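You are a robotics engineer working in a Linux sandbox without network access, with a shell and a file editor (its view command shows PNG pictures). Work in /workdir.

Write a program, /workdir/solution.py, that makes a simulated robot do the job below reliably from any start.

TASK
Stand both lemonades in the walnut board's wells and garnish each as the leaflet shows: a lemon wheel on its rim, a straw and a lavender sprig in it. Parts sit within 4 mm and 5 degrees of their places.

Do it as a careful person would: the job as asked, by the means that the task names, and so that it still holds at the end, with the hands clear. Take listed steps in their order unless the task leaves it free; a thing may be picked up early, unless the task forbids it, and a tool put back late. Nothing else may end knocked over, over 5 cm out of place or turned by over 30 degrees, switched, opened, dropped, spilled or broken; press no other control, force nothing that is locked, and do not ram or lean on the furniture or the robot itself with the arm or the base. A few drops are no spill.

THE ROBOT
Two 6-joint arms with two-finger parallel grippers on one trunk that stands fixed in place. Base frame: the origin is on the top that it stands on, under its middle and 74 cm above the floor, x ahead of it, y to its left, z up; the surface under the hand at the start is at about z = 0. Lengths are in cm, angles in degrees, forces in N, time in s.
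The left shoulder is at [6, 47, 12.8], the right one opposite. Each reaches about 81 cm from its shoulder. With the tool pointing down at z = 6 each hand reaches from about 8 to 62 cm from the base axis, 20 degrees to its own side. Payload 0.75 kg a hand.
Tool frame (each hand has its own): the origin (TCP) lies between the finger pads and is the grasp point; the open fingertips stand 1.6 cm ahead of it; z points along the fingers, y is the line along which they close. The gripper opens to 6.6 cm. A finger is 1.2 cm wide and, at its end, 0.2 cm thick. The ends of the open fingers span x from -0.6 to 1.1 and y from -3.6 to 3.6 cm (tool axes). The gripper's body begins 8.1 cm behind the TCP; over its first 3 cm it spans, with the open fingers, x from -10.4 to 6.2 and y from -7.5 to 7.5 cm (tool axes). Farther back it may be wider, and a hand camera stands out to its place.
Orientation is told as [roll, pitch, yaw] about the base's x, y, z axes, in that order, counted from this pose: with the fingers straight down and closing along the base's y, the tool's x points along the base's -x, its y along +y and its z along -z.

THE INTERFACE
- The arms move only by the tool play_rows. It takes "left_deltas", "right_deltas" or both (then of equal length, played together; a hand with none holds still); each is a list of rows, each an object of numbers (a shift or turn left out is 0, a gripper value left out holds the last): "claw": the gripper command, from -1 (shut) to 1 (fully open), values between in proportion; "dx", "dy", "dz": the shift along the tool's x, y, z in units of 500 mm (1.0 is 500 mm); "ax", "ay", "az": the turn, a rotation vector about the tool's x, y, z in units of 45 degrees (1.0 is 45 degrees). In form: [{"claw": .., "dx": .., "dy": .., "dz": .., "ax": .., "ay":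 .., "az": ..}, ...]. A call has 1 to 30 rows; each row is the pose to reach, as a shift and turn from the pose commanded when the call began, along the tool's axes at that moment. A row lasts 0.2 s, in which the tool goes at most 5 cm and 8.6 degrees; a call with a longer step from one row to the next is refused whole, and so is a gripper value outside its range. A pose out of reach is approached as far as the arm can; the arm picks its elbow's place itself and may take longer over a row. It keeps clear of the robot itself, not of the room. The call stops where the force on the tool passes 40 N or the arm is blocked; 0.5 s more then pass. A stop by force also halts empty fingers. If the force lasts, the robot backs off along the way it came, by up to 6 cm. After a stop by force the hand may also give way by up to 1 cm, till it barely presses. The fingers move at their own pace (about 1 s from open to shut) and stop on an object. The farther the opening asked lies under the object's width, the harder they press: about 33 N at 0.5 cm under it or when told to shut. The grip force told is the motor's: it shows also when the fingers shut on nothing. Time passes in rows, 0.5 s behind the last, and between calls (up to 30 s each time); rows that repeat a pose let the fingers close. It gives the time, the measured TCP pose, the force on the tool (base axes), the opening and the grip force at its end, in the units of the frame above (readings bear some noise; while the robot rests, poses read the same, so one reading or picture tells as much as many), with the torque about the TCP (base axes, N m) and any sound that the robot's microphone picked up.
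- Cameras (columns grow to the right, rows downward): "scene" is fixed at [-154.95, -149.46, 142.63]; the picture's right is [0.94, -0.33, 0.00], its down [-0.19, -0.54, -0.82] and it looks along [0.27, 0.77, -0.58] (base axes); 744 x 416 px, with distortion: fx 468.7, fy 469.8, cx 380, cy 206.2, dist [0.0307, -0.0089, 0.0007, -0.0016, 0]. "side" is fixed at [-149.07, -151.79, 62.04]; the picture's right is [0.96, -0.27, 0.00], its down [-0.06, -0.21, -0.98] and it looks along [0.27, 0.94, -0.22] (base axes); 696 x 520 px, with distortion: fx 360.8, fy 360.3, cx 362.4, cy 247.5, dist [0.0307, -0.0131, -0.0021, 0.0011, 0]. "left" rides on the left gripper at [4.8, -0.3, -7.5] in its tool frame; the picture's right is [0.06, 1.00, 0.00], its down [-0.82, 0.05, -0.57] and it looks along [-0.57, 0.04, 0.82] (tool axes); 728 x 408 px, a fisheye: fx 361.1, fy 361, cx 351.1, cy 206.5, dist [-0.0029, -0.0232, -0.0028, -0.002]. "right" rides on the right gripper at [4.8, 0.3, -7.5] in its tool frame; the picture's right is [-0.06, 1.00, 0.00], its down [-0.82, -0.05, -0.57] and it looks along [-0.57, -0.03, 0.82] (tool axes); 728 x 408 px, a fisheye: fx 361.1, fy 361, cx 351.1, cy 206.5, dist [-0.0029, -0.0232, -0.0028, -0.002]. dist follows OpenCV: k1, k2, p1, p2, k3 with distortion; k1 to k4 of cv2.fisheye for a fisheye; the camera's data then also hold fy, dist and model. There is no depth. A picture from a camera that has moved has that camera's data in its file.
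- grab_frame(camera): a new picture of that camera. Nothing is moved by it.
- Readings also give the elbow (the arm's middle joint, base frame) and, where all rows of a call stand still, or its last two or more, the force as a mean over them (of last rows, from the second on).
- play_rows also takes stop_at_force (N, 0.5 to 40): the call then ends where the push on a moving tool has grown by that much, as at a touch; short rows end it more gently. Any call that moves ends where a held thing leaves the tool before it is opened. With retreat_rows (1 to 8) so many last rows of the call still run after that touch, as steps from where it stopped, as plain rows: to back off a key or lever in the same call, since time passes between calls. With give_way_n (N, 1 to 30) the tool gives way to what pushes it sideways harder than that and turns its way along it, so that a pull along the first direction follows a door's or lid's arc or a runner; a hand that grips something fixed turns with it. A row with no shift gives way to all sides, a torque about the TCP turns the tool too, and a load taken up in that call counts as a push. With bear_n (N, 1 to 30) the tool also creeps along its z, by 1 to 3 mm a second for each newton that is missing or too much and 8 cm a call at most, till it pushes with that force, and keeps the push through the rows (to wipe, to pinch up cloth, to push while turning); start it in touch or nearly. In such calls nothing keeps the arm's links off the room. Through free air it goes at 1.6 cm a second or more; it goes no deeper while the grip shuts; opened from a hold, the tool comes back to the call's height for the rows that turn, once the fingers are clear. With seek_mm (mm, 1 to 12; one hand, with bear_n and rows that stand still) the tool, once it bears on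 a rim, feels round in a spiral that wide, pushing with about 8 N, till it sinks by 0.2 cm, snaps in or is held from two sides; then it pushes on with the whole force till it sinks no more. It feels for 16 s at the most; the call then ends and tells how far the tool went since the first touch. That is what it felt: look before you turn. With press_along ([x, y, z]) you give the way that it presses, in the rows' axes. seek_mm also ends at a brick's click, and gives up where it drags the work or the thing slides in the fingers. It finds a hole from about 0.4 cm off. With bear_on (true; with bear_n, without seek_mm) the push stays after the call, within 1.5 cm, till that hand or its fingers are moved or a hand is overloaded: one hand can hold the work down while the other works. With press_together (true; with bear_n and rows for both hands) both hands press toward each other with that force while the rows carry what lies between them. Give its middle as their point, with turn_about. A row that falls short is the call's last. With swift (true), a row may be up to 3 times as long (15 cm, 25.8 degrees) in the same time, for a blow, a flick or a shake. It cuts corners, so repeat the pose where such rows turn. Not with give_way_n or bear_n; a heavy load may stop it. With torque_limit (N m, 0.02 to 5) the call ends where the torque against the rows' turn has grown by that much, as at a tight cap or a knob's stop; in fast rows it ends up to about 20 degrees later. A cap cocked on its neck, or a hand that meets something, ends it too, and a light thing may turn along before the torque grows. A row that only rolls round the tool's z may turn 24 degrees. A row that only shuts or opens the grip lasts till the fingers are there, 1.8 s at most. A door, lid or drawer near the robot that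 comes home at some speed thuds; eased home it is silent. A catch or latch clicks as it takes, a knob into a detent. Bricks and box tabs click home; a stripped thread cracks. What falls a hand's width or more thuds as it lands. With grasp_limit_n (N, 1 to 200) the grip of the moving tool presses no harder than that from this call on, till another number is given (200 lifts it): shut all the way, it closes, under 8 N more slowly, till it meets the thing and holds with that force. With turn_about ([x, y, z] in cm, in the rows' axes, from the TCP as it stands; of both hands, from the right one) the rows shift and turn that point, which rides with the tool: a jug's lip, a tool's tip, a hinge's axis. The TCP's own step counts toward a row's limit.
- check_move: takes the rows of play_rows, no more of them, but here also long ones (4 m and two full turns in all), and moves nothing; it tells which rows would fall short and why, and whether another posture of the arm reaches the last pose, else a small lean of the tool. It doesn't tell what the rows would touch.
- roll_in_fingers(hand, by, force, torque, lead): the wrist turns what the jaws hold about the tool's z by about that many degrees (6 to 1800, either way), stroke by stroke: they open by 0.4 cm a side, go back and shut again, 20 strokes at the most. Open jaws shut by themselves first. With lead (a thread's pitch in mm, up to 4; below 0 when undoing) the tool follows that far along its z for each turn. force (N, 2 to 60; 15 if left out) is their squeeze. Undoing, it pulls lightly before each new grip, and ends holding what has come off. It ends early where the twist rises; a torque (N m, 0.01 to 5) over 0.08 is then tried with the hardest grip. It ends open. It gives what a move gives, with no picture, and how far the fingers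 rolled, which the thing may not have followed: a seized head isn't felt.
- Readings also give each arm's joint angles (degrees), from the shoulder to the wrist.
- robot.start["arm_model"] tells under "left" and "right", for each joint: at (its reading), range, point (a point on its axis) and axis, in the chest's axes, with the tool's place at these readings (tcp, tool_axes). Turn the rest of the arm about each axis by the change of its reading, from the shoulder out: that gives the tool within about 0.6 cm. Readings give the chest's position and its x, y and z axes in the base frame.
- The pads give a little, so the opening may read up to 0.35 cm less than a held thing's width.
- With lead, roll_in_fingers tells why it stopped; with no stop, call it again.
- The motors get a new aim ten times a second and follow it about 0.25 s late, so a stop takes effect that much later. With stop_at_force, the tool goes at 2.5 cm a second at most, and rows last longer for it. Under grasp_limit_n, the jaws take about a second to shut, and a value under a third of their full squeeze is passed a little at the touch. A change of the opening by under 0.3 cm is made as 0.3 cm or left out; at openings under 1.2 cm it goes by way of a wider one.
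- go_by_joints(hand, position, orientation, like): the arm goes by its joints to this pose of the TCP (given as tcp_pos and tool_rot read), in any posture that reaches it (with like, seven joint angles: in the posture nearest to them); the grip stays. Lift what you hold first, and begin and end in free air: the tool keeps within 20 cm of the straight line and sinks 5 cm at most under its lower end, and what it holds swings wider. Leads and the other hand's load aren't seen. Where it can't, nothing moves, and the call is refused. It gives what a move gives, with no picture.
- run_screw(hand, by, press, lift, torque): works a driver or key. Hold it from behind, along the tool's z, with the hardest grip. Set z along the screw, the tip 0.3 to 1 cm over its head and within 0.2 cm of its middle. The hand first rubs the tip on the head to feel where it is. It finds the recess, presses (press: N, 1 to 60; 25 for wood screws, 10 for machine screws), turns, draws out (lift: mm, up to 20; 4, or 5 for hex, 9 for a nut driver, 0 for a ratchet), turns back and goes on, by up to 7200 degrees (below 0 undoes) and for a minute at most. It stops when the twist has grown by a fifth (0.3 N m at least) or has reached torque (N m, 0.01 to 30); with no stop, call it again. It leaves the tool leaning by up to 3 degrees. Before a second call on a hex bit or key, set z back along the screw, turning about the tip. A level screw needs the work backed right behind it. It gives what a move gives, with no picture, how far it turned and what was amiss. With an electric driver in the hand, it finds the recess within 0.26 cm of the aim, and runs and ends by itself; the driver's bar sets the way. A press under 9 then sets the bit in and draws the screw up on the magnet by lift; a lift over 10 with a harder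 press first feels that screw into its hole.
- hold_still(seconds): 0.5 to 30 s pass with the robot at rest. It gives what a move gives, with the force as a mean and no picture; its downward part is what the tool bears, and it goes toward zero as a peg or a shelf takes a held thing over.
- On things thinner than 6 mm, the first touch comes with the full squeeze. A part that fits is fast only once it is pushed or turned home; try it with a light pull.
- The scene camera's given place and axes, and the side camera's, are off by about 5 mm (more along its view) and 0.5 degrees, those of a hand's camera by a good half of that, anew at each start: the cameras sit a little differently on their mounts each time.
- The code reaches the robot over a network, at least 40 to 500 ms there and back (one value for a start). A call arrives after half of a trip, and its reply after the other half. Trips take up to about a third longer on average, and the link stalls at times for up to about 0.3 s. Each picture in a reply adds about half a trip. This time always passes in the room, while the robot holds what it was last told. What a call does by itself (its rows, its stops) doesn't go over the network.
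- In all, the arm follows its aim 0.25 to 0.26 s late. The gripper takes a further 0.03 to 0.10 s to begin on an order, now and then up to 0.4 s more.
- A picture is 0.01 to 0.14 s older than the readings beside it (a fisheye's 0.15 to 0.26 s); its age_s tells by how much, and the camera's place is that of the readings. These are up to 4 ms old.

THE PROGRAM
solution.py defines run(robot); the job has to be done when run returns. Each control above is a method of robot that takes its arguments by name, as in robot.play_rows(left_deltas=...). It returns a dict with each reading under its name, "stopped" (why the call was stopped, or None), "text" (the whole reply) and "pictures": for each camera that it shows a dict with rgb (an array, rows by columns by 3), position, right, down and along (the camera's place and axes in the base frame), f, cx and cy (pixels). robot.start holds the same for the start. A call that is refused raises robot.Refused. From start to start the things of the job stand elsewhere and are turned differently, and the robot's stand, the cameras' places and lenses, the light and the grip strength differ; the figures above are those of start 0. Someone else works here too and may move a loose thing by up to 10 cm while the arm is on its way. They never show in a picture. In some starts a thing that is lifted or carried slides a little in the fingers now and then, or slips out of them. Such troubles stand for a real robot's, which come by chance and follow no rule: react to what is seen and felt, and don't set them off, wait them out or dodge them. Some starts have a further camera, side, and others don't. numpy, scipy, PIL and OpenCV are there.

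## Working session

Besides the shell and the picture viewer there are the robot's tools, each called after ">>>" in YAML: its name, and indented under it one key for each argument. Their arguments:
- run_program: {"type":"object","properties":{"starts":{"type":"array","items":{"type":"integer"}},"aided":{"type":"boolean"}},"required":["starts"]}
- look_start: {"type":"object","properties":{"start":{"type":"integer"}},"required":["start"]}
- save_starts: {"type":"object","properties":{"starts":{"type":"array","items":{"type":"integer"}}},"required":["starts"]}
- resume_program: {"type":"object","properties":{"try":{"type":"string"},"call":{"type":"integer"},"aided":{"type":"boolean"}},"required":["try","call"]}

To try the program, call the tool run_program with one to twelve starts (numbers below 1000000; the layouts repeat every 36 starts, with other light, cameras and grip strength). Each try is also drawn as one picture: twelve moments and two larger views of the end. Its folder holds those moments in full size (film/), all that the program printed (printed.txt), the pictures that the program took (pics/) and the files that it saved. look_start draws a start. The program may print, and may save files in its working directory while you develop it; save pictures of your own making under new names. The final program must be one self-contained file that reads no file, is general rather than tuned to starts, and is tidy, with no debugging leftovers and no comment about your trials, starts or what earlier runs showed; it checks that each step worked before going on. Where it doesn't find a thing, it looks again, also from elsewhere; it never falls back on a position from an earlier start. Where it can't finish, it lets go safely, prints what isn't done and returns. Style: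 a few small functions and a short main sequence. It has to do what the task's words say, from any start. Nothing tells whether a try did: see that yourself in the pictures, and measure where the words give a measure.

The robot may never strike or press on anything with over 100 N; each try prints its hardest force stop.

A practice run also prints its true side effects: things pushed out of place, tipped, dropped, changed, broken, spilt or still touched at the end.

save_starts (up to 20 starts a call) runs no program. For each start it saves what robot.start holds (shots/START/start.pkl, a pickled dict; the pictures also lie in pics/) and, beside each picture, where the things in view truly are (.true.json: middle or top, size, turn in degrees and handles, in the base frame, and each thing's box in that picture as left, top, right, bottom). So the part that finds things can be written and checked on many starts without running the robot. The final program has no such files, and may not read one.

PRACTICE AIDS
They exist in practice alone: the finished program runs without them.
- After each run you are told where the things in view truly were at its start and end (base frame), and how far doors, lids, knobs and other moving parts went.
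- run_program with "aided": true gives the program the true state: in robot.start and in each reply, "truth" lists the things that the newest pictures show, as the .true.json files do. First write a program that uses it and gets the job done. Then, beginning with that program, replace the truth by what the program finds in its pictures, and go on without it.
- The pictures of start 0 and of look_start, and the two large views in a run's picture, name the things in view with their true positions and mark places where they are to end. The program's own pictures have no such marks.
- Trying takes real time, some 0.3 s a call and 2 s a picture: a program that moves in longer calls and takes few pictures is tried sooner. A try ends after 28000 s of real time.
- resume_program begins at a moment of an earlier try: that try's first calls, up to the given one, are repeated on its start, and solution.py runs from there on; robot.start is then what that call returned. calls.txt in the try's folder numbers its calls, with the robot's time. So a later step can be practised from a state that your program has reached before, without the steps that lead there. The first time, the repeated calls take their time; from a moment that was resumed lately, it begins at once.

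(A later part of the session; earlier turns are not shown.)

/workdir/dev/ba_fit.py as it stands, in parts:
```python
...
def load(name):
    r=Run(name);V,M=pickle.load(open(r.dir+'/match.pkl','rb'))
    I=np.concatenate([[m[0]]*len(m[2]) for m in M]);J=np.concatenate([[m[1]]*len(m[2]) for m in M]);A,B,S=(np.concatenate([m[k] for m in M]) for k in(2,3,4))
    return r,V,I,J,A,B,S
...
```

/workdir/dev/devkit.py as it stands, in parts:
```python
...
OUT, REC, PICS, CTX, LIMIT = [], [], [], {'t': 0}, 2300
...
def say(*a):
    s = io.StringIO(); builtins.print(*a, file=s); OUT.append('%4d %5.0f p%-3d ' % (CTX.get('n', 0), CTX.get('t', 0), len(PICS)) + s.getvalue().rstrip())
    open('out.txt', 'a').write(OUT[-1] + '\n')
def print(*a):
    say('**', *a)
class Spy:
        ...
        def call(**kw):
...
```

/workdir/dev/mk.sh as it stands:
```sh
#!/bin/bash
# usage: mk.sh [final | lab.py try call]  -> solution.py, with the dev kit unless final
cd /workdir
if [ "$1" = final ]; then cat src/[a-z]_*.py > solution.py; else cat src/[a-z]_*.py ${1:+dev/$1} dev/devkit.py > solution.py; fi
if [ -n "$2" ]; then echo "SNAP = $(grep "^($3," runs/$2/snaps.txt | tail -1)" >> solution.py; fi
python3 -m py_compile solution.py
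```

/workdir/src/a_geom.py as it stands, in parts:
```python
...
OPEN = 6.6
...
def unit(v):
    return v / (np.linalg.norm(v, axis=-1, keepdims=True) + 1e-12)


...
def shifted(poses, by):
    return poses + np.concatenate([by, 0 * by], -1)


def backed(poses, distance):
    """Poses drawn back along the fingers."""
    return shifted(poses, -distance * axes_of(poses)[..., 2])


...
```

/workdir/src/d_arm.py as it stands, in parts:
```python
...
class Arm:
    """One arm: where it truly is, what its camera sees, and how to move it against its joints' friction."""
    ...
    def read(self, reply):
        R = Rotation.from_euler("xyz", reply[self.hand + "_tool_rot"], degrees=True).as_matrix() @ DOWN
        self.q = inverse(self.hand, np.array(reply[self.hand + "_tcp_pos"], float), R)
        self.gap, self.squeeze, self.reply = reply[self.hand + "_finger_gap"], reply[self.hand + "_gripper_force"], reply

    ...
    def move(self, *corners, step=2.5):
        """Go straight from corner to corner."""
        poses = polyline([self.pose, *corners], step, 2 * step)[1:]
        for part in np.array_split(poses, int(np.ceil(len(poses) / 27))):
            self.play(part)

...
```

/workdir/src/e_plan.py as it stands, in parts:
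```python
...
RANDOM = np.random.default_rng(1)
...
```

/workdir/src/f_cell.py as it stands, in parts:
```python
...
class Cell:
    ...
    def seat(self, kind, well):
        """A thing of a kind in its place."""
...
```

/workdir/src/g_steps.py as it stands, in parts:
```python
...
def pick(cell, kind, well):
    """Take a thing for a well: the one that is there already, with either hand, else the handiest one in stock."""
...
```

```bash
cd /workdir; grep -E "FREE|NOLIM|NEAR|LIM  |grip 0|\*\*|!!" runs/046_start8/out.txt | cut -c12- | sed 's/p[0-9]* *//' | cut -c1-120
```

```text
FREE left 3 0.83 3.00/0.1(2.3s) 0.81/0.0(2.0s) 0.81/0.0
FREE left 3 0.83 3.00/0.0(1.8s) 0.81/0.1(1.8s) 0.81/0.0
FREE left 1.75 0.83 1.70/0.0(1.8s) 0.81/0.0(1.8s) 0.81/0.0
FREE left 0.83 1.35 0.81/0.1(1.6s) 1.41/0.1(1.8s) 1.41/0.1
FREE left 1.35 1.75 1.41/0.1(1.6s) 1.70/0.1(1.6s) 1.70/0.1
FREE left 1.75 1.0 1.70/0.1(1.6s) 1.00/0.1(1.8s) 1.00/0.0
FREE left 3 0.5 3.00/0.1(1.8s) 0.59/0.0(2.0s) 0.59/0.0
FREE left 3 0.35 3.00/0.1(1.9s) 0.41/0.1(2.0s) 0.41/0.1
FREE left 1.3 0.9 1.29/0.0(1.8s) 0.81/0.1(1.8s) 0.81/0.1
FREE left 1.3 0.9 1.29/0.2(1.8s) 0.81/0.2(1.6s) 0.81/0.0
FREE left 0.9 0.55 0.81/0.0(1.6s) 0.59/0.1(1.8s) 0.59/0.0
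FREE left 0.9 0.55 0.96/0.0(1.6s) 0.59/0.0(1.9s) 0.59/0.0
FREE left 0.9 0.8 0.96/0.1(1.6s) 0.96/0.0(1.5s) 0.96/0.1
FREE left 3 0 3.03/0.0(2.1s) 0.00/19.7(2.0s) 0.00/19.6
NOLIM Sprig 1.05 1.07/1.5(2.0s) 1.04/1.0 1.04/2.0 | open 1.55/0.0(1.8s)
NOLIM Sprig 0.95 1.04/3.1(1.8s) 1.04/3.2 1.04/2.7 | open 1.44/0.1(1.7s)
NOLIM Sprig 0.85 0.89/7.8(2.2s) 0.89/8.4 0.89/8.0 | open 1.37/0.1(1.8s)
NOLIM Sprig 0.75 0.89/10.1(2.2s) 0.89/9.8 0.89/10.6 | open 1.26/0.1(1.6s)
NOLIM Sprig 1.05 1.07/0.1(1.8s) 1.07/0.6 1.07/0.3 | open 1.59/0.1(1.6s)
NOLIM Sprig 0.95 0.81/21.5(1.8s) 0.81/21.7 0.81/21.7 | open 1.41/0.2(1.8s)
!! play_rows ['stopped in row 4 (left hand): the held thing left the tool; the commanded pose is now the measured one']
NOLIM Sprig 0.85 1.00/1.7(2.0s) 0.93/13.9 1.26/0.0 | open 1.41/0.0(1.8s)
NOLIM Sprig 0.75 0.89/10.9(1.8s) 0.89/11.3 0.85/10.2 | open 1.26/0.1(1.6s)
NOLIM Sprig 1.05 1.07/0.4(1.8s) 1.07/0.2 1.07/0.3 | open 1.55/0.0(1.6s)
NOLIM Sprig 0.95 0.96/1.0(1.9s) 0.96/1.4 0.96/1.4 | open 1.48/0.0(1.8s)
NOLIM Sprig 0.85 0.89/3.8(2.0s) 0.89/3.4 0.89/3.9 | open 1.41/0.1(1.6s)
NOLIM Sprig 0.75 0.89/9.5(2.0s) 0.89/9.2 0.89/9.4 | open 1.26/0.1(1.6s)
NEAR  Sprig 0.95 0.96/1.8(2.3s) 0.96/2.5 0.96/2.1
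!! play_rows ['stopped in row 3 (left hand): the held thing left the tool; the commanded pose is now the measured one']
NEAR  Sprig 0.85 1.04/3.6(1.7s) 0.89/10.1 0.89/9.2
!! play_rows ['stopped in row 3 (left hand): the held thing left the tool; the commanded pose is now the measured one']
NEAR  Sprig 0.95 0.81/20.9(1.3s) 0.85/21.4 0.81/21.5
!! play_rows ['stopped in row 4 (left hand): the held thing left the tool; the commanded pose is now the measured one']
NEAR  Sprig 0.85 1.00/2.0(2.0s) 0.89/12.6 0.93/13.2
NEAR  Sprig 0.95 0.96/1.5(1.8s) 0.96/1.3 0.96/2.1
!! play_rows ['stopped in row 4 (left hand): the held thing left the tool; the commanded pose is now the measured one']
NEAR  Sprig 0.85 0.93/14.0(2.1s) 1.26/0.3 0.85/12.7
LIM   Sprig 3 1 0.89/4.3(2.4s) 0.89/4.3 0.89/4.1 0.89/4.5
LIM   Sprig 3 8 0.89/4.7(3.9s) 0.89/4.9 0.89/4.5 0.89/4.5
LIM   Sprig 1.75 1 0.81/22.0(1.5s) 0.89/4.4 0.89/4.1 0.89/4.1
LIM   Sprig 6.6 8 0.93/2.2(6.2s) 0.93/2.8 0.93/2.2 0.93/2.7
LIM   Sprig 3 1 0.81/19.8(2.4s) 0.89/4.5 0.89/4.2 0.89/4.8
LIM   Sprig 3 8 0.93/2.2(3.8s) 0.93/2.5 0.93/3.3 0.93/2.5
LIM   Sprig 1.75 1 0.85/9.5(1.7s) 0.85/9.5 0.85/9.3 0.85/9.1
LIM   Sprig 6.6 8 0.93/2.7(6.0s) 0.93/2.6 0.93/1.5 0.93/2.6
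LIM   Sprig 3 1 0.81/20.8(2.4s) 0.96/3.3 0.93/2.4 0.93/2.8
LIM   Sprig 3 8 0.93/2.8(3.9s) 0.93/3.0 0.93/3.0 0.93/2.8
LIM   Sprig 1.75 1 0.85/9.8(1.6s) 0.85/9.7 0.85/8.9 0.85/9.6
LIM   Sprig 6.6 8 0.89/4.8(6.2s) 0.89/4.2 0.89/4.3 0.89/4.2
LIM   Sprig 3 1 0.93/3.9(2.2s) 0.93/3.2 0.93/3.3 0.93/2.9
LIM   Sprig 3 8 0.96/3.1(3.8s) 0.93/2.6 0.93/3.2 0.93/2.4
LIM   Sprig 1.75 1 0.85/9.4(1.6s) 0.85/9.4 0.85/8.7 0.85/9.2
LIM   Sprig 6.6 8 1.00/2.7(6.0s) 0.85/13.0 0.85/12.6 0.85/12.9
LIM   Sprig 3 1 0.81/20.4(2.4s) 0.89/4.3 0.89/4.9 0.89/4.1
LIM   Sprig 3 8 0.89/4.7(3.9s) 0.89/4.2 0.89/4.4 0.89/4.3
LIM   Sprig 1.75 1 0.85/18.0(2.1s) 0.85/17.6 0.85/16.9 0.85/17.6
LIM   Sprig 6.6 8 0.89/4.9(6.2s) 0.89/4.7 0.89/4.9 0.89/4.8
FREE right 3 0.83 3.00/0.0(2.2s) 0.81/0.1(2.0s) 0.81/0.1
FREE right 3 0.83 3.00/0.0(2.0s) 0.81/0.1(2.0s) 0.81/0.0
FREE right 1.75 0.83 1.70/0.0(1.7s) 0.81/0.1(1.9s) 0.81/0.1
FREE right 0.83 1.35 0.81/0.0(1.5s) 1.41/0.1(1.8s) 1.41/0.0
FREE right 1.35 1.75 1.41/0.2(1.6s) 1.70/0.0(1.6s) 1.70/0.0
FREE right 1.75 1.0 1.70/0.1(1.5s) 1.00/0.0(1.8s) 1.00/0.0
FREE right 3 0.5 3.00/0.0(1.7s) 0.59/0.1(2.1s) 0.59/0.0
FREE right 3 0.35 3.00/0.1(2.0s) 0.41/0.1(2.0s) 0.41/0.0
FREE right 1.3 0.9 1.29/0.0(1.8s) 0.81/0.0(1.8s) 0.81/0.1
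FREE right 1.3 0.9 1.29/0.0(1.8s) 0.81/0.1(1.7s) 0.81/0.1
FREE right 0.9 0.55 0.81/0.0(1.6s) 0.59/0.1(1.6s) 0.59/0.1
FREE right 0.9 0.55 0.81/0.1(1.6s) 0.59/0.0(1.6s) 0.59/0.1
FREE right 0.9 0.8 1.00/0.0(1.6s) 0.85/0.0(1.6s) 0.85/0.0
FREE right 3 0 3.03/0.1(1.8s) 0.00/17.5(2.0s) 0.00/17.8
NOLIM Wheel 0.6 0.63/0.1(1.8s) 0.63/0.1 0.63/0.0 | open 1.11/0.0(1.8s)
NOLIM Wheel 0.5 0.52/1.5(2.0s) 0.52/1.7 0.52/1.1 | open 1.04/0.0(1.6s)
NOLIM Wheel 0.42 0.30/21.4(2.2s) 0.30/20.7 0.30/21.2 | open 0.96/0.1(1.6s)
NOLIM Wheel 0.35 0.37/0.8(2.0s) 0.37/0.4 0.37/0.2 | open 0.96/0.0(1.8s)
NOLIM Wheel 0.6 0.70/0.2(2.0s) 0.70/0.1 0.70/0.1 | open 1.11/0.0(1.8s)
NOLIM Wheel 0.5 0.59/0.2(2.0s) 0.59/0.0 0.59/0.1 | open 1.00/0.1(1.8s)
NOLIM Wheel 0.42 0.41/0.1(2.0s) 0.41/0.1 0.41/0.0 | open 0.96/0.1(2.0s)
NOLIM Wheel 0.35 0.37/0.5(6.4s) 0.37/0.9 0.37/0.6 | open 0.96/0.2(1.8s)
NOLIM Wheel 0.6 0.70/0.1(2.0s) 0.70/0.0 0.70/0.1 | open 1.11/0.2(1.8s)
NOLIM Wheel 0.5 0.59/0.0(1.9s) 0.59/0.0 0.59/0.2 | open 1.00/0.0(1.8s)
NOLIM Wheel 0.42 0.41/0.0(2.0s) 0.41/0.0 0.41/0.0 | open 1.00/0.1(1.8s)
NOLIM Wheel 0.35 0.41/0.0(1.9s) 0.41/0.0 0.41/0.0 | open 0.78/0.2(1.8s)
NEAR  Wheel 0.5 0.55/0.1(1.8s) 0.55/0.1 0.55/0.1
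NEAR  Wheel 0.42 0.37/0.5(1.8s) 0.37/0.3 0.37/0.6
NEAR  Wheel 0.5 0.55/0.0(1.8s) 0.55/0.0 0.55/0.0
NEAR  Wheel 0.42 0.52/0.0(1.8s) 0.52/0.0 0.52/0.0
NEAR  Wheel 0.5 0.59/0.0(1.9s) 0.59/0.0 0.59/0.0
NEAR  Wheel 0.42 0.41/0.1(2.2s) 0.41/0.0 0.41/0.1
LIM   Wheel 3 1 0.33/5.6(3.1s) 0.33/5.7 0.33/6.2 0.33/5.5
LIM   Wheel 3 8 0.33/5.9(4.1s) 0.33/5.7 0.33/5.9 0.33/5.6
LIM   Wheel 1.75 1 0.33/5.7(2.1s) 0.33/5.6 0.33/5.7 0.33/4.9
LIM   Wheel 6.6 8 0.33/5.5(6.5s) 0.33/5.6 0.33/5.8 0.33/5.8
LIM   Wheel 3 1 0.33/5.4(3.1s) 0.33/6.1 0.33/5.8 0.33/5.4
LIM   Wheel 3 8 0.33/5.4(4.0s) 0.33/5.5 0.33/6.0 0.33/5.9
LIM   Wheel 1.75 1 0.33/5.9(2.5s) 0.33/6.4 0.33/5.6 0.33/6.1
LIM   Wheel 6.6 8 0.33/6.3(6.4s) 0.33/5.6 0.33/5.4 0.33/6.1
LIM   Wheel 3 1 0.33/5.8(2.8s) 0.33/5.4 0.33/5.9 0.33/5.8
LIM   Wheel 3 8 0.33/4.4(3.9s) 0.33/3.9 0.33/4.4 0.33/4.3
LIM   Wheel 1.75 1 0.30/6.4(2.3s) 0.30/6.2 0.30/5.9 0.30/6.2
LIM   Wheel 6.6 8 0.30/6.3(6.4s) 0.30/5.6 0.30/6.0 0.30/6.0
LIM   Wheel 3 1 0.30/5.7(3.1s) 0.30/5.9 0.30/5.6 0.30/5.7
LIM   Wheel 3 8 0.33/4.3(4.0s) 0.33/5.0 0.33/4.7 0.33/5.0
LIM   Wheel 1.75 1 0.30/6.5(2.4s) 0.30/6.3 0.30/6.2 0.30/6.0
LIM   Wheel 6.6 8 0.33/3.5(6.2s) 0.33/3.3 0.33/3.6 0.33/3.4
LIM   Wheel 3 1 0.30/6.2(3.1s) 0.30/5.6 0.30/6.1 0.30/5.4
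LIM   Wheel 3 8 0.30/6.1(4.0s) 0.30/5.4 0.30/6.3 0.30/5.8
LIM   Wheel 1.75 1 0.30/5.2(2.1s) 0.30/5.8 0.30/5.4 0.30/5.2
LIM   Wheel 6.6 8 0.30/5.7(6.6s) 0.30/6.2 0.30/5.9 0.30/6.1
NOLIM Straw 0.7 0.74/3.9(2.2s) 0.74/4.2 0.74/3.6 | open 1.26/0.0(1.8s)
NOLIM Straw 0.6 0.67/18.7(2.2s) 0.67/18.7 0.67/19.4 | open 1.07/0.1(1.8s)
NOLIM Straw 0.5 0.67/19.7(2.2s) 0.67/19.7 0.67/19.7 | open 0.96/0.0(1.6s)
NOLIM Straw 0.4 0.67/19.9(2.4s) 0.67/19.7 0.67/19.8 | open 0.96/0.1(1.6s)
NOLIM Straw 0.7 0.70/0.0(1.8s) 0.70/0.1 0.70/0.1 | open 1.22/0.1(1.7s)
NOLIM Straw 0.6 0.63/0.2(2.0s) 0.63/0.0 0.63/0.1 | open 1.11/0.0(1.9s)
NOLIM Straw 0.5 0.52/2.0(2.0s) 0.52/2.2 0.52/2.2 | open 1.04/0.0(1.8s)
NOLIM Straw 0.4 0.41/24.6(2.1s) 0.41/24.8 0.41/24.6 | open 0.81/0.0(1.8s)
NOLIM Straw 0.7 0.59/0.0(2.0s) 0.59/0.1 0.59/0.1 | open 1.18/0.1(1.8s)
NOLIM Straw 0.6 0.59/0.0(1.9s) 0.59/0.1 0.59/0.1 | open 1.11/0.1(1.8s)
NOLIM Straw 0.5 0.59/0.0(1.9s) 0.59/0.0 0.59/0.0 | open 1.00/0.0(1.6s)
NOLIM Straw 0.4 0.44/1.0(1.8s) 0.44/0.7 0.44/0.9 | open 0.89/0.0(1.8s)
NEAR  Straw 0.6 0.55/0.2(1.7s) 0.55/0.2 0.55/0.1
NEAR  Straw 0.5 0.55/0.1(1.8s) 0.55/0.1 0.55/0.0
NEAR  Straw 0.6 0.70/0.1(1.8s) 0.70/0.0 0.70/0.1
NEAR  Straw 0.5 0.59/0.0(1.8s) 0.59/0.1 0.59/0.0
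NEAR  Straw 0.6 0.59/0.0(1.7s) 0.59/0.1 0.59/0.0
NEAR  Straw 0.5 0.55/0.0(1.8s) 0.55/0.1 0.55/0.0
LIM   Straw 3 1 0.33/13.3(2.8s) 0.33/12.8 0.33/12.6 0.33/13.2
LIM   Straw 3 8 0.33/12.6(3.6s) 0.33/13.2 0.33/13.1 0.33/13.0
LIM   Straw 1.75 1 0.33/13.4(2.1s) 0.33/12.7 0.33/12.7 0.33/13.0
LIM   Straw 6.6 8 0.37/12.6(5.5s) 0.37/12.7 0.37/12.9 0.37/12.6
LIM   Straw 3 1 0.41/13.0(2.9s) 0.41/13.1 0.41/13.5 0.41/12.9
LIM   Straw 3 8 0.33/12.6(3.6s) 0.33/13.1 0.33/12.7 0.33/13.0
LIM   Straw 1.75 1 0.33/13.0(2.1s) 0.33/13.1 0.33/13.2 0.33/13.2
LIM   Straw 6.6 8 0.33/13.3(5.6s) 0.33/12.9 0.33/12.7 0.33/13.4
LIM   Straw 3 1 0.33/12.5(2.7s) 0.33/12.8 0.33/12.5 0.33/12.6
LIM   Straw 3 8 0.33/12.6(3.8s) 0.33/12.4 0.33/13.0 0.33/12.7
LIM   Straw 1.75 1 0.33/13.4(2.3s) 0.33/12.5 0.33/12.7 0.33/13.3
LIM   Straw 6.6 8 0.33/13.0(5.9s) 0.33/13.2 0.33/13.5 0.33/13.1
LIM   Straw 3 1 0.33/12.8(2.9s) 0.33/13.1 0.33/12.5 0.33/13.0
LIM   Straw 3 8 0.33/13.0(3.8s) 0.33/13.5 0.33/13.4 0.33/12.8
LIM   Straw 1.75 1 0.33/12.8(2.1s) 0.33/12.7 0.33/12.9 0.33/12.1
LIM   Straw 6.6 8 0.33/12.7(5.4s) 0.33/12.9 0.33/12.8 0.33/13.2
LIM   Straw 3 1 0.33/12.6(2.9s) 0.33/13.1 0.33/12.9 0.33/12.9
LIM   Straw 3 8 0.33/12.6(3.8s) 0.33/13.1 0.33/13.5 0.33/12.7
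LIM   Straw 1.75 1 0.33/13.1(2.1s) 0.33/12.8 0.33/13.3 0.33/13.4
LIM   Straw 6.6 8 0.33/12.5(5.6s) 0.33/13.3 0.33/12.7 0.33/13.1
```

```bash
cd /workdir; grep -E "NOLIM|NEAR|LIM  |grip 0|\*\*|!!" runs/046_start30/out.txt | cut -c12- | sed 's/p[0-9]* *//' | cut -c1-100 | grep -v "LIM   Straw" | head -100; grep -iE "broke|crush|squeez|N\b" runs/046_start8/printed.txt | head; ls runs/046_start8
```

```text
!! play_rows ['stopped in row 4 (left hand): the held thing left the tool; the commanded pose is now
NOLIM Sprig 1.05 1.04/2.0(1.3s) 1.04/2.2 1.04/1.9 | open 1.55/0.1(1.5s)
!! play_rows ['stopped in row 3 (left hand): the held thing left the tool; the commanded pose is now
NOLIM Sprig 0.95 1.04/4.9(1.5s) 0.97/2.8 0.97/2.7 | open 1.48/0.1(1.5s)
NOLIM Sprig 0.85 0.86/10.0(1.9s) 0.86/10.0 0.94/20.2 | open 1.37/0.1(1.6s)
NOLIM Sprig 0.75 0.86/12.8(2.2s) 0.86/12.7 0.86/12.3 | open 1.26/0.1(1.3s)
NOLIM Sprig 1.05 1.08/0.3(1.6s) 1.08/0.3 1.08/0.6 | open 1.58/0.1(1.4s)
!! play_rows ['stopped in row 4 (left hand): the held thing left the tool; the commanded pose is now
NOLIM Sprig 0.95 0.79/29.1(1.1s) 0.79/29.1 0.79/29.6 | open 1.48/0.0(1.6s)
!! play_rows ['stopped in row 3 (left hand): the held thing left the tool; the commanded pose is now
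NOLIM Sprig 0.85 0.94/6.8(1.5s) 0.90/15.8 1.22/0.6 | open 1.22/0.0(1.4s)
NOLIM Sprig 0.75 0.83/16.5(1.9s) 0.83/16.1 0.83/16.6 | open 1.22/0.1(1.6s)
NOLIM Sprig 1.05 1.04/0.3(1.6s) 1.04/0.8 1.04/0.5 | open 1.55/0.2(1.5s)
!! play_rows ['stopped in row 4 (left hand): the held thing left the tool; the commanded pose is now
NOLIM Sprig 0.95 0.97/2.0(1.6s) 0.97/1.5 0.97/1.9 | open 1.48/0.1(1.4s)
!! play_rows ['stopped in row 4 (left hand): the held thing left the tool; the commanded pose is now
NOLIM Sprig 0.85 0.86/12.0(1.2s) 0.90/3.9 0.90/3.2 | open 1.30/0.1(1.3s)
NOLIM Sprig 0.75 0.83/14.1(1.9s) 0.83/13.9 0.83/14.4 | open 1.22/0.1(1.6s)
!! play_rows ['stopped in row 4 (left hand): the held thing left the tool; the commanded pose is now
NEAR  Sprig 0.95 0.94/2.5(1.2s) 0.94/1.8 0.94/1.9
!! play_rows ['stopped in row 4 (left hand): the held thing left the tool; the commanded pose is now
NEAR  Sprig 0.85 0.83/13.4(0.9s) 0.90/3.2 0.90/3.9
!! play_rows ['stopped in row 4 (left hand): the held thing left the tool; the commanded pose is now
NEAR  Sprig 0.95 0.97/2.1(2.3s) 0.97/2.1 0.97/1.8
!! play_rows ['stopped in row 2 (left hand): the held thing left the tool; the commanded pose is now
NEAR  Sprig 0.85 1.19/0.4(1.2s) 1.19/0.0 0.94/15.2
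!! play_rows ['stopped in row 3 (left hand): the held thing left the tool; the commanded pose is now
NEAR  Sprig 0.95 0.94/2.8(1.1s) 0.94/2.5 0.94/2.8
!! play_rows ['stopped in row 2 (left hand): the held thing left the tool; the commanded pose is now
NEAR  Sprig 0.85 0.83/13.6(0.9s) 0.83/17.3 0.83/15.6
LIM   Sprig 3 1 0.79/28.2(2.1s) 0.90/3.4 0.90/3.6 0.90/3.7
LIM   Sprig 3 8 0.79/22.8(3.6s) 0.79/22.5 0.79/22.6 0.79/23.0
LIM   Sprig 1.75 1 0.86/11.4(1.3s) 0.86/11.2 0.86/11.3 0.86/11.4
LIM   Sprig 6.6 8 0.79/22.2(6.0s) 0.79/22.6 0.79/22.1 0.79/21.9
LIM   Sprig 3 1 0.79/22.7(2.8s) 0.79/22.4 0.79/22.6 0.79/22.6
LIM   Sprig 3 8 0.79/22.1(3.5s) 0.79/21.9 0.79/23.0 0.79/23.0
LIM   Sprig 1.75 1 0.86/10.9(1.4s) 0.86/11.6 0.86/10.8 0.86/11.8
LIM   Sprig 6.6 8 0.94/2.6(5.9s) 0.94/2.1 0.94/2.5 0.94/2.9
LIM   Sprig 3 1 0.79/28.0(2.2s) 0.90/3.9 0.90/4.5 0.90/3.9
LIM   Sprig 3 8 0.79/22.5(3.5s) 0.79/22.9 0.79/23.0 0.79/22.9
LIM   Sprig 1.75 1 0.79/22.5(1.9s) 0.79/22.6 0.79/22.3 0.79/22.7
LIM   Sprig 6.6 8 0.79/22.7(5.9s) 0.79/22.4 0.79/22.4 0.79/22.5
LIM   Sprig 3 1 0.79/28.9(2.2s) 0.90/3.4 0.90/3.8 0.90/4.4
LIM   Sprig 3 8 0.79/22.7(3.5s) 0.79/22.8 0.79/22.4 0.79/22.5
LIM   Sprig 1.75 1 0.79/22.9(1.8s) 0.79/22.7 0.79/22.0 0.79/22.6
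LIM   Sprig 6.6 8 0.79/22.3(6.0s) 0.79/22.6 0.79/22.8 0.79/22.6
LIM   Sprig 3 1 0.79/22.4(2.7s) 0.79/22.6 0.79/22.2 0.79/22.7
LIM   Sprig 3 8 0.79/21.9(3.5s) 0.79/22.5 0.79/23.1 0.79/22.7
LIM   Sprig 1.75 1 0.79/22.3(1.9s) 0.79/23.2 0.79/22.6 0.79/22.3
LIM   Sprig 6.6 8 0.83/16.0(6.0s) 0.83/16.7 0.83/16.9 0.83/16.7
NOLIM Wheel 0.6 0.65/0.1(1.9s) 0.65/0.0 0.65/0.0 | open 1.15/0.0(1.4s)
NOLIM Wheel 0.5 0.50/0.0(1.8s) 0.50/0.0 0.50/0.1 | open 1.01/0.0(1.5s)
NOLIM Wheel 0.42 0.47/2.5(1.7s) 0.47/2.5 0.47/2.8 | open 0.94/0.0(1.4s)
NOLIM Wheel 0.35 0.43/5.0(1.8s) 0.43/4.8 0.43/5.3 | open 0.86/0.0(1.6s)
NOLIM Wheel 0.6 0.54/0.0(1.8s) 0.54/0.2 0.54/0.0 | open 1.15/0.1(1.5s)
NOLIM Wheel 0.5 0.47/0.5(1.7s) 0.47/0.2 0.47/0.0 | open 0.97/0.0(1.6s)
NOLIM Wheel 0.42 0.50/0.0(1.8s) 0.50/0.0 0.50/0.2 | open 0.83/0.1(1.4s)
NOLIM Wheel 0.35 0.43/4.9(1.8s) 0.43/4.9 0.43/5.0 | open 0.86/0.0(1.4s)
NOLIM Wheel 0.6 0.54/0.1(1.7s) 0.54/0.0 0.54/0.1 | open 1.15/0.1(1.6s)
NOLIM Wheel 0.5 0.50/0.0(1.8s) 0.50/0.1 0.50/0.1 | open 0.97/0.1(1.5s)
NOLIM Wheel 0.42 0.43/3.7(1.8s) 0.43/3.2 0.43/3.2 | open 0.90/0.0(1.3s)
!! play_rows ['stopped in row 3 (right hand): the held thing left the tool; the commanded pose is no
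NOLIM Wheel 0.35 0.25/30.2(1.3s) 0.25/29.6 0.25/29.6 | open 0.90/0.0(1.6s)
NEAR  Wheel 0.5 0.58/0.2(1.6s) 0.58/0.0 0.58/0.0
NEAR  Wheel 0.42 0.36/0.0(1.6s) 0.36/0.1 0.36/0.0
NEAR  Wheel 0.5 0.54/0.1(1.6s) 0.54/0.1 0.54/0.0
NEAR  Wheel 0.42 0.47/0.0(1.5s) 0.47/0.1 0.47/0.0
NEAR  Wheel 0.5 0.54/0.1(1.5s) 0.54/0.2 0.54/0.1
NEAR  Wheel 0.42 0.47/0.1(1.5s) 0.47/0.0 0.47/0.0
LIM   Wheel 3 1 0.29/6.7(2.8s) 0.32/7.3 0.32/6.6 0.32/6.7
LIM   Wheel 3 8 0.32/6.6(3.8s) 0.32/6.8 0.32/6.4 0.32/7.0
LIM   Wheel 1.75 1 0.29/7.2(2.0s) 0.29/7.1 0.29/7.3 0.29/7.4
LIM   Wheel 6.6 8 0.29/8.0(6.1s) 0.29/7.7 0.29/7.6 0.29/7.7
LIM   Wheel 3 1 0.25/32.6(2.4s) 0.32/6.9 0.32/7.6 0.32/7.1
LIM   Wheel 3 8 0.32/6.6(3.7s) 0.32/7.0 0.32/6.6 0.32/6.7
LIM   Wheel 1.75 1 0.29/7.1(2.3s) 0.29/7.1 0.29/7.4 0.29/7.8
LIM   Wheel 6.6 8 0.32/6.8(6.1s) 0.32/7.0 0.32/6.4 0.32/6.9
LIM   Wheel 3 1 0.29/7.1(2.9s) 0.32/6.7 0.32/6.9 0.32/6.9
LIM   Wheel 3 8 0.32/7.2(3.8s) 0.32/7.3 0.32/6.8 0.32/6.4
LIM   Wheel 1.75 1 0.29/7.1(2.1s) 0.29/8.1 0.29/7.6 0.29/7.6
LIM   Wheel 6.6 8 0.32/6.8(6.2s) 0.32/7.2 0.32/7.5 0.32/7.3
LIM   Wheel 3 1 0.29/7.5(2.8s) 0.32/6.5 0.32/6.2 0.32/6.8
LIM   Wheel 3 8 0.32/6.8(3.8s) 0.32/6.9 0.32/6.3 0.32/7.3
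LIM   Wheel 1.75 1 0.29/7.0(2.1s) 0.29/7.7 0.29/7.3 0.29/7.7
LIM   Wheel 6.6 8 0.32/6.9(6.2s) 0.32/6.6 0.32/6.9 0.32/6.8
LIM   Wheel 3 1 0.32/6.6(3.1s) 0.32/6.3 0.32/7.1 0.32/6.6
LIM   Wheel 3 8 0.32/6.5(3.7s) 0.32/7.5 0.32/6.9 0.32/7.1
LIM   Wheel 1.75 1 0.29/7.1(2.1s) 0.32/7.2 0.32/7.4 0.32/7.6
LIM   Wheel 6.6 8 0.32/7.3(6.1s) 0.32/6.9 0.32/6.7 0.32/6.9
NOLIM Straw 0.7 0.72/4.2(1.7s) 0.72/4.7 0.72/4.6 | open 1.22/0.1(1.4s)
NOLIM Straw 0.6 0.65/24.1(1.6s) 0.65/24.8 0.65/24.5 | open 1.04/0.0(1.5s)
NOLIM Straw 0.5 0.65/26.5(2.0s) 0.65/26.1 0.65/25.6 | open 0.94/0.1(1.3s)
NOLIM Straw 0.4 0.65/26.1(1.9s) 0.65/25.7 0.65/26.0 | open 0.94/0.1(1.4s)
NOLIM Straw 0.7 0.76/3.5(1.8s) 0.76/4.0 0.76/4.1 | open 1.26/0.0(1.5s)
NOLIM Straw 0.6 0.65/24.2(2.0s) 0.65/24.9 0.65/23.9 | open 1.15/0.2(1.3s)
NOLIM Straw 0.5 0.65/25.3(1.9s) 0.65/25.9 0.65/25.3 | open 1.04/0.0(1.4s)
NOLIM Straw 0.4 0.61/27.8(2.0s) 0.61/27.5 0.61/27.4 | open 0.83/0.1(1.3s)
NOLIM Straw 0.7 0.76/2.7(2.3s) 0.72/2.0 0.72/2.5 | open 1.22/0.1(1.4s)
NOLIM Straw 0.6 0.61/25.0(1.5s) 0.61/24.6 0.61/24.0 | open 1.12/0.1(1.8s)
!! play_rows ['stopped in row 3 (right hand): the held thing left the tool; the commanded pose is no
  File "solution.py", line 1806, in run
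    _run(Spy(robot)); say('JOB END')
  File "solution.py", line 1639, in run
  File "solution.py", line 1687, in assemble
calls.txt
film
film.png
out.txt
pics
printed.txt
rec.pkl
solution.py
```

```bash
cd /workdir; for r in 043 045; do for d in runs/${r}_*; do echo -n "$d: "; grep -E "grip 0|ADVANCE" $d/out.txt | awk '/ADVANCE/{k=$5} /grip 0/{printf "%s:%s/%s ", substr(k,1,2), $(NF-2), $NF}' | sed 's/Gl:[0-9./]* //g'; echo; done; done; python3 - <<'EOF'
import pickle,glob
for d in sorted(glob.glob('/workdir/runs/043_*')):
    try: r=pickle.load(open(d+'/rec.pkl','rb'))
    except Exception as e: print(d,e); continue
    print(d[-12:], [(x['thing'][0][:2],x['gap'],x['N']) for x in r['rec'] if x['tag']=='release' and x['thing'][0]!='Glass'])
EOF
```

```text
runs/043_start1: Wh:0.61/4.9 Wh:0.61/8.1 St:0.68/19.3 St:0.68/17.5 Sp:0.95/2.9 Sp:0.85/9.4 Sp:0.88/10.0 Sp:1.05/2.5 
runs/043_start11: Wh:0.6/12.2 Wh:0.6/12.5 St:0.68/18.9 St:0.68/19.4 Sp:0.97/3.3 Sp:1.0/3.6 Sp:0.94/3.5 Sp:0.89/4.0 Sp:0.92/3.2 
runs/043_start15: Wh:0.56/6.1 Wh:0.51/5.2 St:0.67/21.6 St:0.68/21.7 Sp:0.84/19.4 Sp:0.85/17.2 Sp:0.93/3.7 Sp:0.82/19.0 Sp:0.82/11.7 
runs/043_start2: Wh:0.62/10.9 Wh:0.66/5.1 St:0.7/16.6 St:0.66/15.6 Sp:0.97/3.0 Sp:1.05/2.5 Sp:1.05/1.8 Sp:1.05/2.9 Sp:0.9/3.6 
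runs/043_start20: Wh:0.55/7.7 Wh:0.47/7.0 St:0.66/26.3 St:0.66/24.0 Sp:0.94/4.7 Sp:0.82/25.0 Sp:0.86/22.2 Sp:0.74/22.4 Sp:0.94/3.8 
runs/043_start26: Wh:0.55/6.1 Wh:0.42/4.6 St:0.65/23.7 St:0.7/11.2 Sp:0.85/24.1 Sp:0.93/4.8 Sp:0.93/3.9 St:0.68/26.1 Sp:0.93/3.2 
runs/043_start31: Wh:0.42/6.1 Wh:0.45/6.4 St:0.67/25.8 St:0.67/22.8 Sp:0.9/4.9 Sp:0.95/3.9 Sp:0.92/3.4 Sp:0.84/25.2 Sp:0.92/4.6 
runs/043_start32: Wh:0.63/10.0 Wh:0.59/10.9 St:0.66/16.9 St:0.7/15.9 Sp:1.01/3.4 Sp:0.94/2.9 St:1.08/2.2 St:0.66/19.0 Sp:0.84/15.1 Sp:0.84/14.5 
runs/043_start34: Wh:0.53/5.9 Wh:0.53/6.6 St:0.66/25.8 St:0.66/18.3 Sp:0.94/5.3 St:0.9/5.9 Sp:0.95/2.3 Sp:1.05/4.1 St:0.66/18.7 St:0.68/16.4 
runs/043_start35: Wh:0.43/7.1 Wh:0.63/6.8 St:0.66/27.8 St:0.69/20.4 Sp:1.06/4.9 Sp:1.06/2.9 Sp:0.99/3.6 Sp:0.86/13.1 
runs/043_start5: Wh:0.51/5.9 Wh:0.51/5.4 St:0.62/22.9 St:0.66/25.9 Sp:0.94/3.6 Sp:1.01/3.9 Sp:0.82/21.3 Sp:0.94/4.0 Sp:0.9/4.5 
runs/043_start8: Wh:0.55/5.5 Wh:0.63/6.7 St:0.67/21.2 St:0.67/21.6 Sp:0.93/3.8 Sp:0.85/17.4 Sp:0.81/16.4 Sp:0.89/4.7 St:0.67/20.2 
runs/045_start1: Wh:0.54/4.6 Wh:0.48/5.6 St:0.68/18.5 St:0.68/18.6 Sp:0.82/18.8 St:0.92/2.8 St:0.88/4.2 Sp:0.95/4.7 
runs/045_start15: Wh:0.48/5.8 Wh:0.62/6.0 St:0.67/22.6 St:0.67/21.6 Sp:0.92/2.9 Sp:1.24/0.0 Sp:1.23/0.1 Sp:0.82/22.0 
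runs/045_start19: Wh:0.54/5.5 Wh:0.65/6.9 St:0.68/23.3 St:0.66/24.3 Sp:0.94/4.0 Sp:1.24/0.0 Sp:0.89/9.5 Sp:0.85/7.5 
runs/045_start20: Wh:0.51/5.5 Wh:0.47/7.2 St:0.66/25.3 St:0.66/23.7 Sp:0.94/4.5 Sp:0.97/4.0 Sp:0.86/7.6 Sp:0.82/27.5 Sp:1.01/4.1 
runs/045_start26: Wh:0.45/6.9 Wh:0.47/6.7 St:0.65/23.4 St:0.65/26.4 Sp:0.93/2.9 Sp:0.97/3.7 Sp:0.8/0.0 St:0.82/26.8 St:0.7/15.2 St:0.95/3.5 
runs/045_start30: Wh:0.25/32.4 Wh:0.43/6.8 St:0.65/21.9 St:0.68/17.8 Sp:0.94/2.6 Sp:0.97/4.0 Sp:1.22/0.2 Sp:0.86/12.0 Sp:0.76/0.1 St:0.94/3.3 St:0.68/15.6 St:0.86/7.7 
runs/045_start31: Wh:0.25/32.9 Wh:0.42/3.7 St:0.67/21.9 St:0.67/23.1 St:0.67/18.2 Sp:0.87/6.3 Sp:1.09/1.8 Sp:0.84/27.5 
runs/045_start32: Wh:0.63/8.5 Wh:0.63/7.6 St:0.66/17.9 St:0.66/16.8 Sp:0.98/5.8 Sp:0.94/8.3 Sp:0.98/5.6 Sp:0.84/21.7 
runs/045_start34: Wh:0.49/7.4 Wh:0.48/5.6 St:0.68/15.2 St:0.66/22.0 Sp:0.87/5.2 Sp:0.85/14.0 Sp:0.87/6.9 Sp:1.0/4.8 Sp:0.87/8.6 
runs/045_start5: Wh:0.51/5.5 Wh:0.51/6.8 St:0.62/26.8 St:0.66/22.3 Sp:0.82/31.1 Sp:0.97/4.7 Sp:0.86/7.9 Sp:0.86/10.3 
runs/045_start7: Wh:0.46/4.2 Wh:0.46/6.5 St:0.67/21.8 St:0.67/23.6 Sp:0.85/8.2 Sp:0.83/0.1 St:0.97/4.0 St:0.67/25.1 Sp:0.99/3.8 
runs/045_start8: Wh:0.44/5.4 Wh:0.44/4.8 St:0.67/20.6 St:0.67/19.6 Sp:1.41/0.0 Sp:0.78/24.8 Sp:1.07/2.2 Sp:0.96/4.0 
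s/043_start1 [('Wh', 0.61, 5.3), ('Wh', 0.61, 7.7), ('St', 0.68, 18.9), ('St', 0.68, 17.3), ('Sp', 0.95, 3.5), ('Sp', 0.85, 9.1), ('Sp', 0.85, 9.5), ('Sp', 1.05, 2.0)]
/043_start11 [('Wh', 0.6, 12.0), ('Wh', 0.6, 12.9), ('St', 0.68, 19.1), ('St', 0.68, 19.5), ('Sp', 0.94, 3.0), ('Sp', 1.0, 2.6), ('Sp', 0.92, 3.1), ('Sp', 0.89, 3.9), ('Sp', 0.93, 3.9)]
/043_start15 [('Wh', 0.56, 6.5), ('Wh', 0.51, 5.5), ('St', 0.67, 22.3), ('St', 0.67, 21.6), ('Sp', 0.84, 19.1), ('Sp', 0.82, 15.7), ('Sp', 0.93, 3.7), ('Sp', 0.77, 17.4)]
s/043_start2 [('Wh', 0.62, 11.0), ('Wh', 0.66, 5.7), ('St', 0.7, 16.3), ('St', 0.66, 16.0), ('Sp', 0.97, 3.4), ('Sp', 0.86, 9.3), ('Sp', 1.05, 2.1), ('Sp', 1.05, 2.9), ('Sp', 0.9, 3.6)]
/043_start20 [('Wh', 0.55, 7.6), ('Wh', 0.47, 7.0), ('St', 0.66, 26.9), ('St', 0.66, 23.8), ('Sp', 0.94, 4.4), ('Sp', 0.9, 4.4), ('Sp', 0.86, 22.6), ('Sp', 0.74, 21.9), ('Sp', 0.94, 4.5)]
/043_start26 [('Wh', 0.55, 6.7), ('Wh', 0.42, 4.8), ('St', 0.65, 23.1), ('St', 0.7, 11.3), ('Sp', 0.9, 4.8), ('Sp', 0.9, 4.3), ('St', 0.68, 25.5), ('Sp', 0.93, 3.5)]
/043_start31 [('Wh', 0.42, 7.0), ('Wh', 0.45, 6.5), ('St', 0.67, 26.3), ('St', 0.67, 23.1), ('Sp', 0.9, 4.4), ('Sp', 0.92, 3.7), ('Sp', 0.92, 3.8), ('Sp', 0.84, 23.9)]
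/043_start32 [('Wh', 0.63, 10.4), ('Wh', 0.59, 10.5), ('St', 0.66, 17.1), ('St', 0.7, 16.2), ('Sp', 0.98, 2.5), ('Sp', 0.98, 3.9), ('St', 0.66, 19.4), ('Sp', 0.91, 4.2), ('Sp', 0.84, 15.4)]
/043_start34 [('Wh', 0.53, 5.9), ('Wh', 0.53, 7.8), ('St', 0.66, 25.5), ('St', 0.68, 18.2), ('Sp', 0.94, 5.2), ('Sp', 0.88, 5.0), ('Sp', 0.95, 3.0), ('St', 0.66, 18.5), ('St', 0.68, 15.6)]
/043_start35 [('Wh', 0.43, 6.4), ('Wh', 0.63, 6.8), ('St', 0.66, 28.0), ('St', 0.69, 19.8), ('Sp', 1.06, 4.7), ('Sp', 1.02, 2.2), ('Sp', 0.99, 3.6), ('Sp', 0.86, 12.6)]
s/043_start5 [('Wh', 0.51, 5.7), ('Wh', 0.51, 5.7), ('St', 0.62, 22.6), ('St', 0.66, 26.0), ('Sp', 0.94, 3.7), ('Sp', 1.01, 3.8), ('Sp', 0.82, 20.7), ('Sp', 0.94, 3.3), ('Sp', 0.94, 4.2)]
s/043_start8 [('Wh', 0.55, 5.4), ('Wh', 0.63, 6.7), ('St', 0.67, 20.3), ('St', 0.7, 10.3), ('Sp', 0.93, 3.3), ('Sp', 0.81, 17.2), ('Sp', 0.81, 16.5)]
```

```bash
cd /workdir; tail -qn1 runs/046_*/out.txt; cat > dev/lab10.py <<'EOF'


def assemble(cell):
    def raw(arm, gaps, force=None):
        rows = [{"claw": float(np.clip(2 * g / OPEN - 1, -1, 1))} for g in gaps]
        arm.read(arm.call("play_rows", **{arm.hand + "_deltas": rows}, **({"grasp_limit_n": force} if force else {})))
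        return '%.2f/%.1f%s' % (arm.gap, arm.squeeze, '!' if arm.reply['stopped'] else '')
    def wait(arm, s=0.5):
        arm.read(arm.call('hold_still', seconds=s)); return '%.2f/%.1f' % (arm.gap, arm.squeeze)
    def series(arm, kind, schemes, reps):
        home = arm.pose; up = unit(np.array(CTX['fit'].things[0].R[:, 2]))
        for rep in range(reps):
            for start, cmd, limit in schemes:
                raw(arm, [start] * 2, 200); a = raw(arm, [cmd] * 8, limit); say('GRIP', kind.__name__, start, cmd, limit, a, wait(arm, 1))
            raw(arm, [3] * 2, 200)
            arm.move(backed(shifted(home, RANDOM.uniform(-.3, .3) * up), RANDOM.uniform(-.15, .15)), step=.5)
    class Done(Exception): pass
    old = Arm.grip
    S = [(3, 0, 1), (3, 0, 1.5), (3, 0, 2), (2.9, 0, 1), (2.9, 0, 2), (2.8, 0, 2), (1.75, 0, 1), (1.75, 0, 2), (3, .75, 200), (3, .68, 200), (1.75, .75, 200), (3, .75, 8), (3, .75, 15)]
    W = [(3, 0, 1.5), (3, 0, 3), (3, 0, 4), (3, 0, 5), (3.1, 0, 3), (2.9, 0, 3)]
    for kind, schemes, reps in ((Sprig, S, 6), (Wheel, W, 4)):
        arm = cell.arms[kind.HAND]
        def grip(s, *gaps, force=None):
            if not force: return old(s, *gaps)
            series(s, kind, schemes, reps); s.move(backed(s.pose, 8), step=.8); raise Done
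        Arm.grip = grip
        for well in (0, 1): cell.placed[Glass, well] = cell.seat(Glass, well)
        try: pick(cell, kind, 0)
        except Done: pass
        Arm.grip = old
    cell.placed.clear(); assemble.__code__ = (lambda cell: None).__code__
EOF
dev/mk.sh lab10.py
```

```text
 828  1410 p39  real 780 s cpu 39
 838  1637 p41  real 919 s cpu 54
```

>>> run_program:
  starts: [20,30]
  aided: true

```text
start 20: the program ran to its end; ended at 944 s after 489 calls; force stops 0; side effects: none; picture: runs/047_start20/film.png
truly, at the start (base frame, cm): walnut serving board middle [14.0, -3.1, 0.9], turned -86.0 degrees; slim lemonade glass middle [-2.8, 14.1, 7.5], turned -98.0 degrees; slit lemon wheel middle [-0.1, -23.3, 3.2], turned -5.0 degrees; copper straw middle [14.8, -22.3, 10.6], turned -86.0 degrees; cut lavender sprig middle [24.4, 9.1, 11.2], turned -95.0 degrees; slim lemonade glass middle [9.4, 19.6, 7.5], turned -100.0 degrees; slit lemon wheel middle [-0.6, -28.9, 3.2], turned -5.0 degrees; copper straw middle [15.1, -27.8, 10.6], turned -86.0 degrees; cut lavender sprig middle [20.7, 26.3, 11.2], turned -128.0 degrees; leaflet middle [42.7, -8.4, 13.3], turned -81.0 degrees; white bud vase middle [24.0, 11.6, 3.5], turned -94.0 degrees; bamboo straw holder middle [14.9, -25.1, 2.5], turned -86.0 degrees; white bud vase middle [21.3, 28.8, 3.5], turned -126.0 degrees; steel garnish dish middle [3.0, -26.4, 1.8], turned -95.0 degrees
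truly, at the end (base frame, cm): walnut serving board middle [14.0, -3.1, 0.9], turned -86.0 degrees; slim lemonade glass middle [-2.8, 14.1, 7.5], turned -98.0 degrees; slit lemon wheel middle [-0.1, -23.3, 3.2], turned -5.0 degrees; copper straw middle [14.8, -22.3, 10.6], turned -86.0 degrees; cut lavender sprig middle [24.4, 9.2, 11.2], turned -101.0 degrees; slim lemonade glass middle [9.4, 19.6, 7.5], turned -100.0 degrees; slit lemon wheel middle [-0.7, -28.8, 3.2], turned -5.0 degrees; copper straw middle [15.1, -27.8, 10.6], turned -86.0 degrees; cut lavender sprig middle [20.7, 26.3, 11.2], turned -128.0 degrees; white bud vase middle [21.3, 28.8, 3.5], turned -126.0 degrees; bamboo straw holder middle [14.9, -25.1, 2.5], turned -86.0 degrees; steel garnish dish middle [3.0, -26.4, 1.8], turned -95.0 degrees; white bud vase middle [23.9, 11.7, 3.5], turned -94.0 degrees; leaflet middle [42.7, -8.4, 13.3], turned -81.0 degrees

start 30: the program ran to its end; ended at 976 s after 495 calls; force stops 0; side effects: gn wheel1 broken; gn sprig1 broken; picture: runs/047_start30/film.png
truly, at the start (base frame, cm): walnut serving board middle [21.5, -1.9, 0.9], turned -77.0 degrees; slim lemonade glass middle [3.1, 10.6, 7.5], turned -122.0 degrees; slit lemon wheel middle [1.9, -21.8, 3.2], turned 7.0 degrees; copper straw middle [26.4, -21.7, 10.6], turned -99.0 degrees; cut lavender sprig middle [22.3, 22.3, 11.2], turned -88.0 degrees; slim lemonade glass middle [2.6, 20.7, 7.5], turned -112.0 degrees; slit lemon wheel middle [2.5, -27.4, 3.2], turned 7.0 degrees; copper straw middle [25.5, -27.2, 10.6], turned -99.0 degrees; cut lavender sprig middle [34.7, 30.6, 11.2], turned -71.0 degrees; leaflet middle [45.5, -9.9, 13.3], turned -83.0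 degrees; bamboo straw holder middle [26.0, -24.4, 2.5], turned -99.0 degrees; white bud vase middle [21.5, 24.8, 3.5], turned -87.0 degrees; white bud vase middle [32.9, 32.5, 3.5], turned -69.0 degrees; steel garnish dish middle [5.5, -24.2, 1.8], turned -83.0 degrees
truly, at the end (base frame, cm): walnut serving board middle [21.5, -1.9, 0.9], turned -77.0 degrees; slim lemonade glass middle [3.1, 10.6, 7.5], turned -122.0 degrees; slit lemon wheel middle [1.9, -21.8, 3.2], turned 7.0 degrees; copper straw middle [26.4, -21.7, 10.6], turned -99.0 degrees; cut lavender sprig middle [22.2, 22.6, 11.1], turned -103.0 degrees; slim lemonade glass middle [2.6, 20.7, 7.5], turned -112.0 degrees; slit lemon wheel middle [2.5, -27.4, 3.2], turned 7.0 degrees; copper straw middle [25.5, -27.2, 10.6], turned -99.0 degrees; cut lavender sprig middle [34.7, 30.6, 11.2], turned -71.0 degrees; white bud vase middle [21.4, 25.0, 3.5], turned -86.0 degrees; bamboo straw holder middle [26.0, -24.4, 2.5], turned -99.0 degrees; white bud vase middle [32.9, 32.5, 3.5], turned -69.0 degrees; steel garnish dish middle [5.5, -24.2, 1.8], turned -83.0 degrees
```

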